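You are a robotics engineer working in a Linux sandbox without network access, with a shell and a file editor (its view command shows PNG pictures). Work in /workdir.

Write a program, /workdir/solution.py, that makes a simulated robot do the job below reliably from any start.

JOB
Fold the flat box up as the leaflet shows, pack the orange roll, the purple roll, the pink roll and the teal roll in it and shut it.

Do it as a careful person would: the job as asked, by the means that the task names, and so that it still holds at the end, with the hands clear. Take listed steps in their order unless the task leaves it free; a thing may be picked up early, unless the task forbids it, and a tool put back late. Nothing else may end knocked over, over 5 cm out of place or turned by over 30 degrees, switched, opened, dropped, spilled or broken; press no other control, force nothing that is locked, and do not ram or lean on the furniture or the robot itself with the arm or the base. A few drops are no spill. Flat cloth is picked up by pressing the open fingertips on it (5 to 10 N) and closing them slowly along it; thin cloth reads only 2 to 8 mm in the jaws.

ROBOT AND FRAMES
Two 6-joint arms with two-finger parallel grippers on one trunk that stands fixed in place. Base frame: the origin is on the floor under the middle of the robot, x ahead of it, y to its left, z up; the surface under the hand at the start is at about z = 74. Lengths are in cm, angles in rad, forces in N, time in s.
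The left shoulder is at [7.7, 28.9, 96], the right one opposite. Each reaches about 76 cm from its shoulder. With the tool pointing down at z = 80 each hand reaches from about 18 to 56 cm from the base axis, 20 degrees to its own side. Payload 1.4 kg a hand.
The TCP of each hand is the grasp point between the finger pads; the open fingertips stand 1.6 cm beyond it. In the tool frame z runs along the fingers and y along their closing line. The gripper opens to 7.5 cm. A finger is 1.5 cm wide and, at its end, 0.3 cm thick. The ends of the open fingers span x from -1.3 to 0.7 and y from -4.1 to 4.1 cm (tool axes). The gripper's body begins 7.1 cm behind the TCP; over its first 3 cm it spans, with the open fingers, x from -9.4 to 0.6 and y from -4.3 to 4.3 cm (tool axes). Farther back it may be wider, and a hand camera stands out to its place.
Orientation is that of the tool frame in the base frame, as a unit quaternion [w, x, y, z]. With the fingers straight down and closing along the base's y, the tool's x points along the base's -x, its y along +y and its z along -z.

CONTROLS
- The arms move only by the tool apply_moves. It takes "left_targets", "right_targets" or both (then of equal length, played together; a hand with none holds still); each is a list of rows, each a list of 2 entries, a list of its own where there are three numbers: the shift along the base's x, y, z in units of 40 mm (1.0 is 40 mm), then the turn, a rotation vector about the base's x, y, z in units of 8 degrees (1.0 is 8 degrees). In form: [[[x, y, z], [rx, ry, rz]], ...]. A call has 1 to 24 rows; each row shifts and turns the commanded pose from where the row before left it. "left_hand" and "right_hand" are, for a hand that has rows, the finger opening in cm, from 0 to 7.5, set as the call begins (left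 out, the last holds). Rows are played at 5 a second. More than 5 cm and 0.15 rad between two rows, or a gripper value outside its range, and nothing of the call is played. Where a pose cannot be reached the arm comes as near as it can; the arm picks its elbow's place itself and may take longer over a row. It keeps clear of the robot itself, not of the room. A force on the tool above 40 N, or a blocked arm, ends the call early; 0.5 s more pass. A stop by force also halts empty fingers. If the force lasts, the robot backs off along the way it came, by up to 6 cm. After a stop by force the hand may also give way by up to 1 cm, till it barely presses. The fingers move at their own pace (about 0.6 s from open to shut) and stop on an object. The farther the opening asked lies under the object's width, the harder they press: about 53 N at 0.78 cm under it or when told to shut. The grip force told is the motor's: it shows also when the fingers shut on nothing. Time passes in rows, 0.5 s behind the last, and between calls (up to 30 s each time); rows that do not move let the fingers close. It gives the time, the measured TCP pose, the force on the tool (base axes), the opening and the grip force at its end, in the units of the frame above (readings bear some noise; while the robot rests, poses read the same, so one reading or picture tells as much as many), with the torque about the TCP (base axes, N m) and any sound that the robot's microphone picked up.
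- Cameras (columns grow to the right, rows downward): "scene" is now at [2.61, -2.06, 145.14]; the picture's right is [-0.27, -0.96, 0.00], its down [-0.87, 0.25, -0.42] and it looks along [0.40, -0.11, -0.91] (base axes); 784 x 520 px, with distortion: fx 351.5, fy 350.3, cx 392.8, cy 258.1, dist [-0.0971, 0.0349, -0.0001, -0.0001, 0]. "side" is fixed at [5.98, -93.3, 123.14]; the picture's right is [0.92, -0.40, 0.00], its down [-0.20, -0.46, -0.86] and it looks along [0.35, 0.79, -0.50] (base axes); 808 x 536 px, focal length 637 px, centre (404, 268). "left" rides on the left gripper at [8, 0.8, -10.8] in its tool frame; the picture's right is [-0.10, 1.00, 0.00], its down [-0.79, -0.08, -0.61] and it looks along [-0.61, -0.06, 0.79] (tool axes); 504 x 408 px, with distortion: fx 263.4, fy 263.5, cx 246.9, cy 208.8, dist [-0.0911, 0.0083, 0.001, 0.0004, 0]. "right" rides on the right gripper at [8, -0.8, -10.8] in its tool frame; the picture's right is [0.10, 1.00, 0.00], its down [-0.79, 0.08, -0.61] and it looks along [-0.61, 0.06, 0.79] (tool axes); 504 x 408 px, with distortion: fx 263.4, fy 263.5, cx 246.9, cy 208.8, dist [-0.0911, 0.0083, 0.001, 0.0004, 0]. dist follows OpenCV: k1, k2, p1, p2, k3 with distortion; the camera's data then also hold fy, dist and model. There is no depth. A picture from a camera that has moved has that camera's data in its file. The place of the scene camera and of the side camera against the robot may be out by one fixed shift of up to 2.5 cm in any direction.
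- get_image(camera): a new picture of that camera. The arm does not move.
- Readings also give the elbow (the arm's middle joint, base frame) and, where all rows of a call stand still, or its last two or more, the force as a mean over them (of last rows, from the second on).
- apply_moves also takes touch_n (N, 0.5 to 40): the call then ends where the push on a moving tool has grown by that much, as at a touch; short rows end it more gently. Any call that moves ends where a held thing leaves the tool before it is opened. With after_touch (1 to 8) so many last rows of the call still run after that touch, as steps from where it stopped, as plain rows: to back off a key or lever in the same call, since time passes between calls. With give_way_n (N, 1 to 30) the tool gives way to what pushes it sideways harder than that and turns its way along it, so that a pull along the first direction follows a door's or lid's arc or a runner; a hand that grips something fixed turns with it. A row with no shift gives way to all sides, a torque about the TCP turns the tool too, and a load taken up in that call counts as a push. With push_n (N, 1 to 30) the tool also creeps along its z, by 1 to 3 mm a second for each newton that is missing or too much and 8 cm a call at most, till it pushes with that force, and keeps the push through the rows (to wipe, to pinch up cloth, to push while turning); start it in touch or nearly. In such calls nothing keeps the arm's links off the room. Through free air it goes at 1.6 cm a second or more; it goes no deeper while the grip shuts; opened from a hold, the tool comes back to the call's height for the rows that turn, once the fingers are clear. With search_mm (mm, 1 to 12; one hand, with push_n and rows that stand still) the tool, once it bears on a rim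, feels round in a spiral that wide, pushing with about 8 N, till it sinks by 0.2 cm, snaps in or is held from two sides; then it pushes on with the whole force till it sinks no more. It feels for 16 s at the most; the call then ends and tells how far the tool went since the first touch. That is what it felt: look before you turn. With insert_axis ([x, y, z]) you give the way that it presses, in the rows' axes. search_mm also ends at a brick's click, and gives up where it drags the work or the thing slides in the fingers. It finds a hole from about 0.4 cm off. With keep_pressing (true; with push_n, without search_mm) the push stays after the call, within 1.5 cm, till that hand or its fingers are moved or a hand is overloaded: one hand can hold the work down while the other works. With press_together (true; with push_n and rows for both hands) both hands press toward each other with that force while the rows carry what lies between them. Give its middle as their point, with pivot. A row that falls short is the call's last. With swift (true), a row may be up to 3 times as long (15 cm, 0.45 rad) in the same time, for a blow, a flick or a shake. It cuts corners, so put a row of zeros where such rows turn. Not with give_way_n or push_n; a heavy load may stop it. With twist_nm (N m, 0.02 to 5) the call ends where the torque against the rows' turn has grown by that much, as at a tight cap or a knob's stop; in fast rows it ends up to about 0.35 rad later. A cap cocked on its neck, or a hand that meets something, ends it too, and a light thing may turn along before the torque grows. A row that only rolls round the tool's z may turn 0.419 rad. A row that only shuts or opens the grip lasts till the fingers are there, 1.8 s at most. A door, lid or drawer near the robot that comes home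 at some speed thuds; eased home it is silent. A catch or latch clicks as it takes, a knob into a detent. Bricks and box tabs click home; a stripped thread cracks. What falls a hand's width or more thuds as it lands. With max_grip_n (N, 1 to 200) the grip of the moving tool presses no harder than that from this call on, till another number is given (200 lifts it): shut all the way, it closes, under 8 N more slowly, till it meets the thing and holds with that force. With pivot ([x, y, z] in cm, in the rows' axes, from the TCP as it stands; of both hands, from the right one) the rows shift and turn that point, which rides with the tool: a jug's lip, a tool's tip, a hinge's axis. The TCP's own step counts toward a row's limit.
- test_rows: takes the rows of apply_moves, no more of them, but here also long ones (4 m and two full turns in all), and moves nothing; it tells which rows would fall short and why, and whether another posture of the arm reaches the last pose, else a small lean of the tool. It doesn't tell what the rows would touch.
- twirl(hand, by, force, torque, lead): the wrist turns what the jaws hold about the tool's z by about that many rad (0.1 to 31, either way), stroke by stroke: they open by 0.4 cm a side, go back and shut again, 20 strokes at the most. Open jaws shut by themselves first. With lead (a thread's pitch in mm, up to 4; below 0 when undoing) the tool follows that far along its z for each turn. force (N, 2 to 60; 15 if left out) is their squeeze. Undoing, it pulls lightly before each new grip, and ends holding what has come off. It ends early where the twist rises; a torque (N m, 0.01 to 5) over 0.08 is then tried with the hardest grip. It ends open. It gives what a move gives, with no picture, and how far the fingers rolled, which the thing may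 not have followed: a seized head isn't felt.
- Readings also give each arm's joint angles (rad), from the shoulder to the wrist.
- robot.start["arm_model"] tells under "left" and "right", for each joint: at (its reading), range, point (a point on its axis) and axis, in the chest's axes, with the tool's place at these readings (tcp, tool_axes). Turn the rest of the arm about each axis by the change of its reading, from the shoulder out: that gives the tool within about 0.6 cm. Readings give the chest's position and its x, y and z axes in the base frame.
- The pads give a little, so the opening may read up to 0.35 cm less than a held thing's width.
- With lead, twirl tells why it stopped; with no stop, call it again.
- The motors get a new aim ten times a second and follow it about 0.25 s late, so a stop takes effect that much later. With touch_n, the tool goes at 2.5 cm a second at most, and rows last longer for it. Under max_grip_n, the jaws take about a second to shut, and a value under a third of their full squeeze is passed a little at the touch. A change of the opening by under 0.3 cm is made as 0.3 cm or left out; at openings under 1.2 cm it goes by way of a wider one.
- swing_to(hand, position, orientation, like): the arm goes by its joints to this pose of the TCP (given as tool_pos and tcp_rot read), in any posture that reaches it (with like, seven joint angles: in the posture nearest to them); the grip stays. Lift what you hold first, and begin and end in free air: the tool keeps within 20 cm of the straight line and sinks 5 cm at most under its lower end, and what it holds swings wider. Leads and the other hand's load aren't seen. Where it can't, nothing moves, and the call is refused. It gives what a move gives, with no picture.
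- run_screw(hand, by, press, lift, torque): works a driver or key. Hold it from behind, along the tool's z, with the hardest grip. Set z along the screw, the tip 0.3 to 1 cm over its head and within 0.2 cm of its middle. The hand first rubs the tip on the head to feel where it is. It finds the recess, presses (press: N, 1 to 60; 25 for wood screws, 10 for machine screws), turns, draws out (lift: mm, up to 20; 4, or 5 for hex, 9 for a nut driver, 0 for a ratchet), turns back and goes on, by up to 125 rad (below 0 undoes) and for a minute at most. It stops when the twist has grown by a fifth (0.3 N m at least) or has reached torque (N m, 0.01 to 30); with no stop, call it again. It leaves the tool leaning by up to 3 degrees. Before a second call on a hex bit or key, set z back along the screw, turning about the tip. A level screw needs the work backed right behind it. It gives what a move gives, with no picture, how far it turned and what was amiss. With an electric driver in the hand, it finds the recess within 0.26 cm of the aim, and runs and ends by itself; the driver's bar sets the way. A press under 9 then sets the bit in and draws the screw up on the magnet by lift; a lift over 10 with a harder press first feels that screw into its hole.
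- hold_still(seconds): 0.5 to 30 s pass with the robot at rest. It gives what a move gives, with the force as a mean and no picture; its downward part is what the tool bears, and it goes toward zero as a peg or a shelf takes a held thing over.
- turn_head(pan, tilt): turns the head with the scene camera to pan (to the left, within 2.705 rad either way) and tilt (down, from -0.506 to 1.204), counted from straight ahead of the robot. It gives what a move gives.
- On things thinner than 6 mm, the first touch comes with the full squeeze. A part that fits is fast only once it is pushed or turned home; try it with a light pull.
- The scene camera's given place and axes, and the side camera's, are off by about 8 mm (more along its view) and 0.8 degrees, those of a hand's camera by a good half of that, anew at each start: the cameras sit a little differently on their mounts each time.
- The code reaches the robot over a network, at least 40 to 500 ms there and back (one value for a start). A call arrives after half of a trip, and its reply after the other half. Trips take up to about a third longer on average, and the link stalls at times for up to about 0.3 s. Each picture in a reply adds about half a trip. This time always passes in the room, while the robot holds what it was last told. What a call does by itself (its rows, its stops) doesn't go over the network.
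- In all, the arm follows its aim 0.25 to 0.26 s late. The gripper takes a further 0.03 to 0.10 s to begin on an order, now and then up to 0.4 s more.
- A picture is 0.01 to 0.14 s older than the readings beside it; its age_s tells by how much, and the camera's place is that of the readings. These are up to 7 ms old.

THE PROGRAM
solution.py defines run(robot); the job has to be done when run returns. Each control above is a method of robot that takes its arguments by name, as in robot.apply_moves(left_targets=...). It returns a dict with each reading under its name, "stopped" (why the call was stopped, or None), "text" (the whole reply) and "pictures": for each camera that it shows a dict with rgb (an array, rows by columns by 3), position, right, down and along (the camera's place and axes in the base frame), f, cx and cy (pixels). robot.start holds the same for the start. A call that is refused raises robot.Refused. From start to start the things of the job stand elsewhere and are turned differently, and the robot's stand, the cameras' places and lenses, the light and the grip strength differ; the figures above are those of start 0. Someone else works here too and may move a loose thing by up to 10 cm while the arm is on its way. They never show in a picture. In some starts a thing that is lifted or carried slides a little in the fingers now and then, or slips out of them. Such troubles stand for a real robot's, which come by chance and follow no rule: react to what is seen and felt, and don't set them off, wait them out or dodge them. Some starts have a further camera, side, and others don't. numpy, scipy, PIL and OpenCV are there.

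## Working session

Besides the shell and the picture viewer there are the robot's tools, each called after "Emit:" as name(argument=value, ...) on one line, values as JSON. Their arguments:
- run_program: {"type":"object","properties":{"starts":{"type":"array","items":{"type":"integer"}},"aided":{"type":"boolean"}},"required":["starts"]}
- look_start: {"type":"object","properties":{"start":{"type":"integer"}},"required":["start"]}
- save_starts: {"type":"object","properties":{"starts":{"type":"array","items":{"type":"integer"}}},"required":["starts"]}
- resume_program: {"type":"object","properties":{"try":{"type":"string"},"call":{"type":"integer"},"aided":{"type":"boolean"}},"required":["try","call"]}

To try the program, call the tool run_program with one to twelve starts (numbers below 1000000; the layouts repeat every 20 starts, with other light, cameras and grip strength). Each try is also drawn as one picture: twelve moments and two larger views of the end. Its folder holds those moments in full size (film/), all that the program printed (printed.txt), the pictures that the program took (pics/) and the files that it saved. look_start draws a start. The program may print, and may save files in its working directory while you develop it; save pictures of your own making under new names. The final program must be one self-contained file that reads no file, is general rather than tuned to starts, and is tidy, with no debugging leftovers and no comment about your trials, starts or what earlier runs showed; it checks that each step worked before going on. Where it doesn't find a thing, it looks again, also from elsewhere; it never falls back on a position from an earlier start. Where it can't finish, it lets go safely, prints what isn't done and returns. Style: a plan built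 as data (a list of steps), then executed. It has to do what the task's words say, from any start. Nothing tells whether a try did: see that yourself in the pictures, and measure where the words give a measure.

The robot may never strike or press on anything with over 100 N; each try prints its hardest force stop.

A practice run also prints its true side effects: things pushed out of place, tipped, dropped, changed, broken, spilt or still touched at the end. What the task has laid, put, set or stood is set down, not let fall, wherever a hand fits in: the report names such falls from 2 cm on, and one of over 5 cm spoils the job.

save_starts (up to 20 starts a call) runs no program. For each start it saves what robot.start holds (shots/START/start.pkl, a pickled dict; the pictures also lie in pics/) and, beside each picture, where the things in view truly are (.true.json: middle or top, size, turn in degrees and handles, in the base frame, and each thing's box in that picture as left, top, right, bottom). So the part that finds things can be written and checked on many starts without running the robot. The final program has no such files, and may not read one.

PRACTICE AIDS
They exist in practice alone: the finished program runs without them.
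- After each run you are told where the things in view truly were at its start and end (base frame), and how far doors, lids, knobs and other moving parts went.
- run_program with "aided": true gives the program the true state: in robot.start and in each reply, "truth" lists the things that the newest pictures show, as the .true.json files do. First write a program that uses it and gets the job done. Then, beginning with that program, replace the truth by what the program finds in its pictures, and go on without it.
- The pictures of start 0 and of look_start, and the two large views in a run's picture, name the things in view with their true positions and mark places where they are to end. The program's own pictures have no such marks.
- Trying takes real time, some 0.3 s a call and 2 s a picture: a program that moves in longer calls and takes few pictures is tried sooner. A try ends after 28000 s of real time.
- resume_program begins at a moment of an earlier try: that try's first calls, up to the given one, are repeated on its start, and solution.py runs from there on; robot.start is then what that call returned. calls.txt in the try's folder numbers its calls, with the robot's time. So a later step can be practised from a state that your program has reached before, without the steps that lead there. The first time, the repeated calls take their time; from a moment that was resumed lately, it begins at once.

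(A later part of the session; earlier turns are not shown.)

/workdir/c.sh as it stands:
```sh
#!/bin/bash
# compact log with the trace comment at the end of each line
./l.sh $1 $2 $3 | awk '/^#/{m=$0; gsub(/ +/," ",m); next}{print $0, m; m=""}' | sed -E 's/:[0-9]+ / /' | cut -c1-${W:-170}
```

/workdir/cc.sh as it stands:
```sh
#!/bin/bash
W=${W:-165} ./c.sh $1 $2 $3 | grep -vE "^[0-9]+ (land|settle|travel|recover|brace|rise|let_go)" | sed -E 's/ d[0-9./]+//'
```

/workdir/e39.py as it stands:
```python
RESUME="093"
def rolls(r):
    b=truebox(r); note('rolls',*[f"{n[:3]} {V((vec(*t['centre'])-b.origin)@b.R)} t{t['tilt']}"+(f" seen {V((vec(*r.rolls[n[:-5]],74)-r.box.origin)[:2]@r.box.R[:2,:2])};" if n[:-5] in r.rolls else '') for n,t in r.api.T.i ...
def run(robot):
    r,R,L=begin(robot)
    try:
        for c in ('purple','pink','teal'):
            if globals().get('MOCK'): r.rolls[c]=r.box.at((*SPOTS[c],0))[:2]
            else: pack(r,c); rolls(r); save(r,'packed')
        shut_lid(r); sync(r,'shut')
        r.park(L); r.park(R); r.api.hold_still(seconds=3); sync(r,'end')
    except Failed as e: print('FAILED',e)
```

Emit:
resume_program(try="093_start18", call=832, aided=true)

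```text
start 18: the program ran to its end; ended at 1601 s after 124 calls; force stops 0; side effects: roll box back is still touched; roll box lid is still touched; roll box flap is still touched; picture: runs/094_start18/film.png
truly, at the start (base frame, cm): flat box middle [39.5, -10.4, 74.1], turned 173.0 degrees; orange roll middle [35.6, 22.7, 75.5], turned -141.0 degrees; flat box inside top [39.4, -10.5, 74.3], turned 173.0 degrees; purple roll middle [35.4, 14.1, 75.5], turned -106.0 degrees; pink roll middle [44.2, 22.6, 75.5], turned -71.0 degrees; teal roll middle [44.0, 14.0, 75.5], turned -36.0 degrees; flat box right side middle [29.4, -9.2, 74.1], turned to 0.0 degrees (shut 90.0, open 0.0); flat box right front ear middle [30.7, 1.5, 74.1], turned to 0.0 degrees (shut 90.0, open 0.0); label roll tray middle [39.8, 18.4, 74.6], turned -91.0 degrees; flat box right back ear middle [28.2, -19.7, 74.1], turned to 0.0 degrees (shut 90.0, open 0.0); flat box front wall middle [40.7, 0.2, 74.1], turned to -0.0 degrees (shut 90.0, open 0.0); flat box wall top middle [40.9, 2.5, 74.1], turned to 0.0 degrees (shut 90.0, open 0.0); flat box back wall middle [38.2, -20.9, 74.1], turned to -0.0 degrees (shut 90.0, open 0.0); flat box inner wall middle [41.2, 4.7, 74.1], turned to 0.0 degrees (shut 90.0, open 0.0); flat box right lid wing middle [27.9, -30.2, 74.1], turned to 0.0 degrees (shut 90.0, open 0.0); flat box left side middle [49.5, -11.5, 74.1], turned to 0.0 degrees (shut 90.0, open 0.0)
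truly, at the end (base frame, cm): flat box middle [39.0, -17.4, 74.1], turned 167.0 degrees; flat box inside top [38.9, -17.6, 74.3], turned 167.0 degrees; pink roll middle [34.9, -14.9, 75.4], turned -131.0 degrees; teal roll middle [42.2, -15.4, 75.4], turned -52.0 degrees; flat box lid flap middle [40.7, -9.8, 79.6], turned to 72.1 degrees (shut 90.0, open 0.0); flat box back wall middle [37.0, -26.0, 76.1], turned to 85.5 degrees (shut 90.0, open 0.0); flat box wall top middle [40.8, -9.3, 78.0], turned to 90.8 degrees (shut 90.0, open 0.0); flat box right back ear middle [31.3, -24.2, 76.1], turned to 89.1 degrees (shut 90.0, open 0.0); flat box lid middle [38.8, -18.3, 79.5], turned to 84.1 degrees (shut 90.0, open 0.0); flat box inner wall middle [40.7, -9.6, 76.1], turned to 88.1 degrees (shut 90.0, open 0.0); flat box front wall middle [40.9, -8.9, 76.1], turned to 89.5 degrees (shut 90.0, open 0.0); flat box right front ear middle [35.2, -8.0, 76.1], turned to 89.8 degrees (shut 90.0, open 0.0); flat box right lid wing middle [31.5, -16.1, 78.1], turned to 94.8 degrees (shut 90.0, open 0.0); flat box left back ear middle [42.9, -26.9, 76.1], turned to 89.1 degrees (shut 90.0, open 0.0); flat box right side middle [31.0, -15.6, 76.1], turned to 89.0 degrees (shut 90.0, open 0.0); flat box left lid wing middle [46.3, -19.5, 78.1], turned to 92.4 degrees (shut 90.0, open 0.0)
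truly, parts that move: flat box right side turns from 90 (shut) to 0 (open) degrees: 0 at the start, 0 to 89 on the way, 89 at the end; flat box right front ear turns from 90 (shut) to 0 (open) degrees: 0 at the start, 0 to 89.9 on the way, 89.8 at the end; flat box right back ear turns from 90 (shut) to 0 (open) degrees: 0 at the start, 0 to 90.1 on the way, 89.1 at the end; flat box front wall turns from 90 (shut) to 0 (open) degrees: -0 at the start, -0 to 89.7 on the way, 89.5 at the end; flat box wall top turns from 90 (shut) to 0 (open) degrees: 0 at the start, 0 to 90.8 on the way, 90.8 at the end; flat box back wall turns from 90 (shut) to 0 (open) degrees: -0 at the start, -0 to 90.7 on the way, 85.5 at the end; flat box inner wall turns from 90 (shut) to 0 (open) degrees: 0 at the start, 0 to 88.1 on the way, 88.1 at the end; flat box right lid wing turns from 90 (shut) to 0 (open) degrees: 0 at the start, 0 to 96.1 on the way, 94.8 at the end
pack purple right -21 105 45 3.2
rolls ora -3.4,-3.3,1.4 t0 seen -3.7,-3.0; pur 2.9,-3.1,1.4 t0 seen 2.7,-2.7;
== packed: call 853
pack pink left -21 0 330 3.5
rolls ora -3.4,-3.3,1.4 t0 seen -3.3,-3.1; pur 2.9,-3.1,1.4 t0 seen 2.6,-3.4; pin -3.1,3.2,1.4 t0 seen -3.6,2.9;
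== packed: call 873
pack teal right -28 135 120 2.3
rolls ora -3.4,-3.3,1.4 t0 seen -3.3,-3.1; pur 2.9,-3.1,1.4 t0 seen 3.0,-2.8; pin -3.0,3.1,1.4 t0 seen -3.1,3.4; tea 2.7,2.6,1.4 t0 seen 2.8,2.8;
== packed: call 896
shut (-10, 1)
brace left [-0.   8.3  4.2] [ 0.2 -0.7 -0.7]
== ajar: call 932
tuck (20, -1) 68 56
== pushed: call 943
FAILED the flap does not go in
```

```bash
cd /workdir; W=200 ./cc.sh 908 960 094 | sed -E 's/ T[-0-9,]+//g; s/ o7.4g0//g; s/ o4.5g[0-9]+//'; ls runs/094*/*.png
```

```text
914 shut_lid R6 e-0.4,-0.2,-0.3 r-1,1,-1 F0,0,1 |  
915 shut_lid R5 e-0.1,-0.5,-0.5 r-2,0,-1 F2,-3,-1 |  # [28. 1. 15. 35.]
916 shut_lid R7 e0.0,-0.6,-0.6 r-2,0,0 F2,-4,0 | lid3 # [40. 1. 14. 35.]
917 shut_lid R7 e-0.1,-0.6,-0.5 r-2,0,-1 F2,-3,0 | lid6 # [52. 1. 14. 35.]
918 shut_lid R7 e0.0,-0.6,-0.6 r-2,0,-1 F2,-2,-1 | lid8 # [64. 1. 14. 35.]
919 shut_lid R7 e0.1,-0.5,-0.5 r-2,0,-1 F4,-3,0 | lid10 # [76. 1. 14. 35.]
920 shut_lid R6 e-0.1,-0.2,-0.4 r-1,0,-1 F3,-2,-1 |  # [88. 1. 14. 35.]
921 shut_lid R4 e-0.2,0.1,-0.3 r0,0,-1 F4,-2,1 |  # [90. 7. 14. 33.]
922 shut_lid R3 e-0.3,0.1,-0.2 r0,1,0 F3,-1,0 | lid12 # [90. 13. 14. 33.]
923 shut_lid R4 e-0.4,0.0,-0.2 r-1,1,-1 F0,-2,1 | lid18 # [90. 19. 12. 33.]
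924 shut_lid R4 e-0.6,0.0,-0.2 r-1,1,0 F0,-2,3 | nbe90 bw91 lid24 # [90. 26. 11. 33.]
925 shut_lid R4 e-0.5,0.1,-0.1 r0,1,-1 F0,0,3 | lid30 # [90. 32. 9. 33.]
926 shut_lid R4 e-0.5,0.2,-0.2 r-1,1,-1 F-1,-2,4 | fbe90 lid37 # [90. 39. 8. 33.]
927 shut_lid R4 e-0.5,0.4,-0.1 r0,1,-1 F0,1,3 | lid45 # [90. 45. 7. 33.]
928 shut_lid R3 e-0.6,0.6,0.0 r1,1,0 F0,1,4 o7.4g1 | lid51 # [90. 52. 6. 33.]
929 shut_lid R2 e-0.7,0.4,-0.1 r0,1,0 F1,-1,5 | lid56 # [90. 58. 6. 33.]
930 shut_lid R3 e-0.7,-0.6,-0.8 r-2,1,-1 F0,-1,3 | lid69 # [90. 67. 7. 33.]
931 shut_lid R4 e-0.8,-0.3,-0.8 r-2,1,-1 F0,-3,2 | lid71 
932 shut_lid R3 e-0.8,-0.2,-0.8 r-2,2,-1 F0,0,4 |  
933 tuck_flap L4 e0.0,-0.3,0.2 r0,0,0 F2,0,-1 o0.0g4 |  
934 tuck_flap L6 e0.6,-0.2,0.1 r1,0,0 F4,-1,-2 o0.0g4 |  
937 tuck_flap L5 e0.0,-0.3,0.4 r0,0,0 F0,-1,2 |  # tuck (20, -1) 68 56
939 go L5 e-0.5,0.4,-0.5 r2,1,0 F0,-1,3 R5 e-0.7,-0.3,-0.9 r-2,1,-1 F-1,0,0 | lid74 # 70 56 3.2 0 1
940 go L5 e-0.6,0.4,-0.6 r1,1,1 F-4,3,1 R5 e-0.8,-0.2,-0.9 r-2,2,-1 F-1,-1,1 | bw90 lid75 nwg95 flap54 B38.8,-17.3,-12.0 # 70 71 3.2 1.5 1
941 go L5 e-0.6,0.5,-0.9 r1,2,0 F-3,6,0 R5 e-0.8,-0.1,-0.9 r-2,1,-1 F0,-2,1 o7.4g1 | bw89 flap68 # 70 85 3 2.1 1
942 go L5 e-0.6,0.4,-0.9 r1,1,0 F-4,5,0 R5 e-0.8,-0.1,-0.9 r-2,2,-1 F-1,-2,1 o7.4g1 |  # 70 85 3 3.0 1
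943 go L5 e-0.6,0.3,-0.9 r1,2,0 F-4,7,0 R5 e-0.8,-0.2,-0.9 r-2,2,-1 F0,-3,1 o7.4g2 | fbe89 bw86 lid78 flap80 # 70 97 2.5 3.6 1
944 go L5 e0.0,-0.1,0.0 r1,0,1 F4,1,2 R5 e-0.8,-0.2,-0.9 r-2,2,-1 F-1,-2,0 o7.4g2 | nbe89 lid84 flap77 # 77 97 2.4 3.7 2
945 go L5 e0.1,-0.1,0.7 r0,0,0 F3,1,6 R5 e-0.7,-0.2,-0.9 r-2,2,-1 F0,-3,0 o7.4g2 | flap76 # 81 97 2.3 3.7 4
946 go L5 e-0.4,0.0,1.0 r-1,1,-1 F-5,9,12 R5 e-0.8,-0.2,-0.9 r-2,1,-1 F-1,-3,0 o7.4g1 | flap71 # 85 97 1.2 3.7 6
947 go L5 e0.3,0.1,1.1 r1,-1,0 F3,4,7 R5 e-0.7,-0.2,-0.9 r-2,2,-1 F0,-3,2 o7.4g1 |  # 81 100 2.3 4.7 4
948 go L5 e-0.3,0.2,0.9 r0,1,-1 F-5,10,10 R5 e-0.8,-0.2,-0.9 r-2,2,-1 F-1,-3,0 o7.4g1 | flap69 # 85 100 1.2 4.7 6
949 go L5 e0.3,0.1,1.3 r1,-1,0 F3,4,8 R5 e-0.7,-0.3,-0.9 r-2,2,-1 F0,-4,1 o7.4g1 |  # 81 104 2.3 5.7 4
950 go L5 e-0.2,0.3,1.0 r0,1,0 F-4,11,11 R5 e-0.7,-0.3,-0.9 r-2,2,-1 F0,-5,3 o7.4g2 |  # 85 104 1.2 5.7 6
951 go L5 e0.3,0.4,1.3 r1,-1,1 F3,6,8 R5 e-0.7,-0.3,-0.9 r-2,2,-1 F0,-5,2 o7.4g2 |  # 81 108 2.3 6.7 4
952 go L5 e-0.2,0.4,1.0 r0,1,0 F-4,13,11 R5 e-0.7,-0.3,-0.9 r-2,1,-1 F0,-7,2 o7.4g2 |  # 85 108 1.2 6.7 6
953 go L5 e0.3,0.5,1.3 r2,-1,0 F2,6,9 R5 e-0.7,-0.3,-0.9 r-2,1,-1 F0,-7,2 o7.4g3 |  # 81 112 2.3 7.7 4
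954 go L5 e-0.3,0.5,1.0 r0,1,0 F-5,14,11 R5 e-0.7,-0.3,-0.9 r-2,1,-1 F0,-6,2 o7.4g2 |  # 85 112 1.2 7.7 6
955 go L5 e0.3,0.5,1.4 r2,-1,1 F2,7,10 R5 e-0.7,-0.3,-0.9 r-2,1,-1 F0,-7,2 o7.4g3 |  # 81 116 2.3 8.7 4
956 go L5 e-0.2,0.4,1.0 r0,1,0 F-5,14,11 R5 e-0.7,-0.3,-0.9 r-2,2,-1 F-1,-6,3 o7.4g3 | flap72 B39.0,-17.4,-13.0 # 85 116 1.2 8.7 6
runs/094_start18/film.png
runs/094_start18/fit_845.png
runs/094_start18/fit_865.png
runs/094_start18/fit_888.png
runs/094_start18/fit_912.png
runs/094_start18/fit_936.png
```

```bash
cd /workdir; python3 - <<'E'
import cv2,numpy as np,glob
a=cv2.imread('runs/094_start18/fit_936.png'); b=cv2.imread('runs/094_start18/fit_888.png'); f=cv2.imread('runs/094_start18/film.png')[600:]
cv2.imwrite('v/m.png',np.vstack([np.hstack([a,b])[:,:1280],f]))
E
```

```text
(no output)
```

View /workdir/v/m.png

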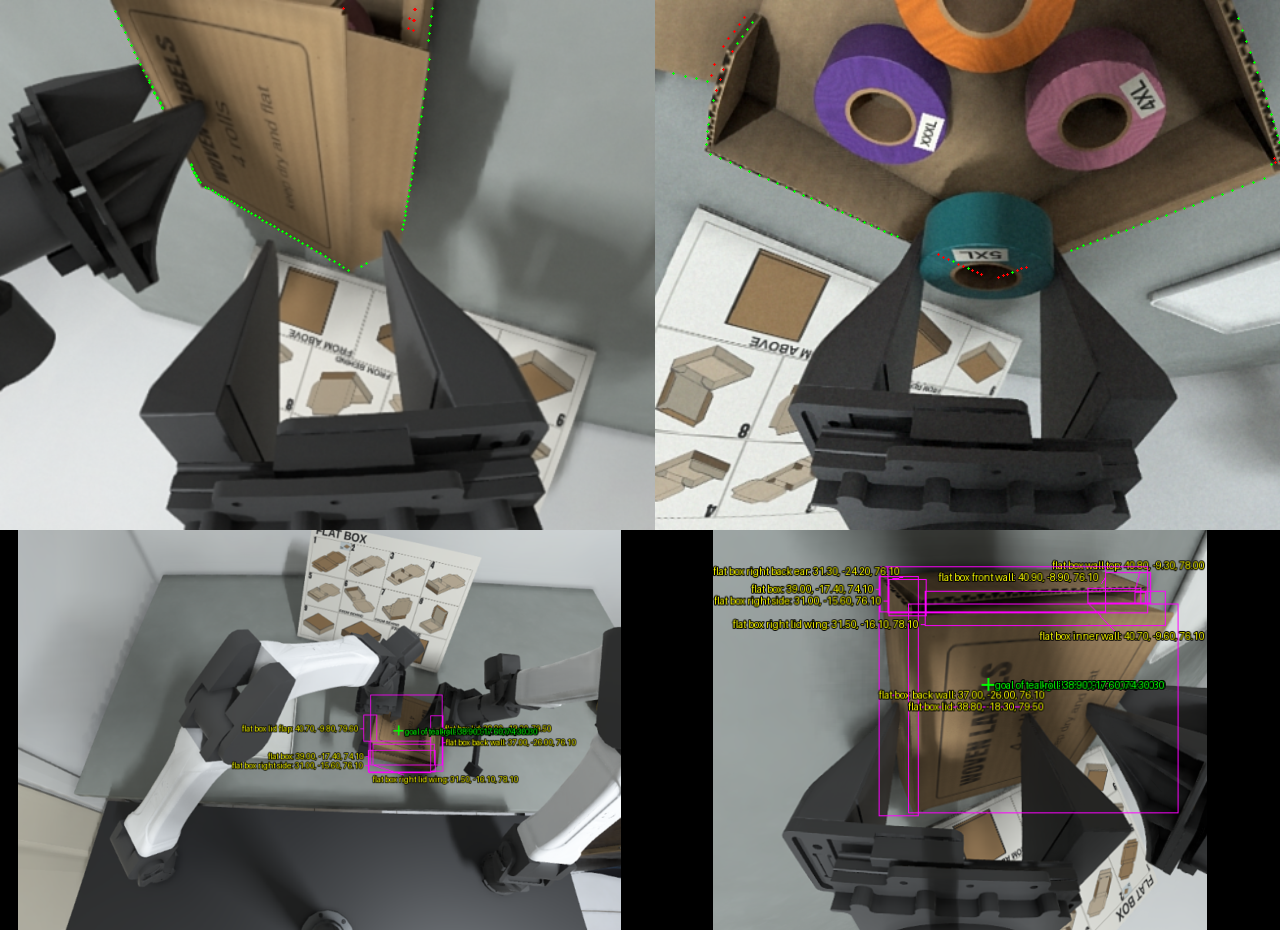

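```bash
cd /workdir && ls && wc -l src/*.py devbot.py common.py e39.py
```

```text
__pycache__
c.sh
cam.py
cc.sh
common.py
devbot.py
dv.py
dw.py
e17.py
e18.py
e19.py
e20.py
e21.py
e22.py
e23.py
e24.py
e25.py
e26.py
e27.py
e28.py
e29.py
e30.py
e31.py
e32.py
e33.py
e33t.py
e34.py
e35.py
e36.py
e37.py
e38.py
e39.py
f.sh
flatfit.py
l.sh
lk.py
mk.sh
mock.py
mont.py
old
p.sh
pics
runs
shots
solution.py
src
start0
t11.py
t12.py
t13.py
t14.py
t15.py
t16.py
t17.py
t18.py
t19.py
t20.py
t21.py
t22.py
t23.py
v
  275 src/a_geom.py
  196 src/b_vision.py
   41 src/b_where.py
  354 src/c_robot.py
   36 src/d_fold.py
  278 src/e_roll.py
  118 src/f_twist.py
  161 src/g_front.py
   94 src/g_pack.py
  194 src/h_lid.py
   90 devbot.py
   42 common.py
   12 e39.py
 1891 total
```

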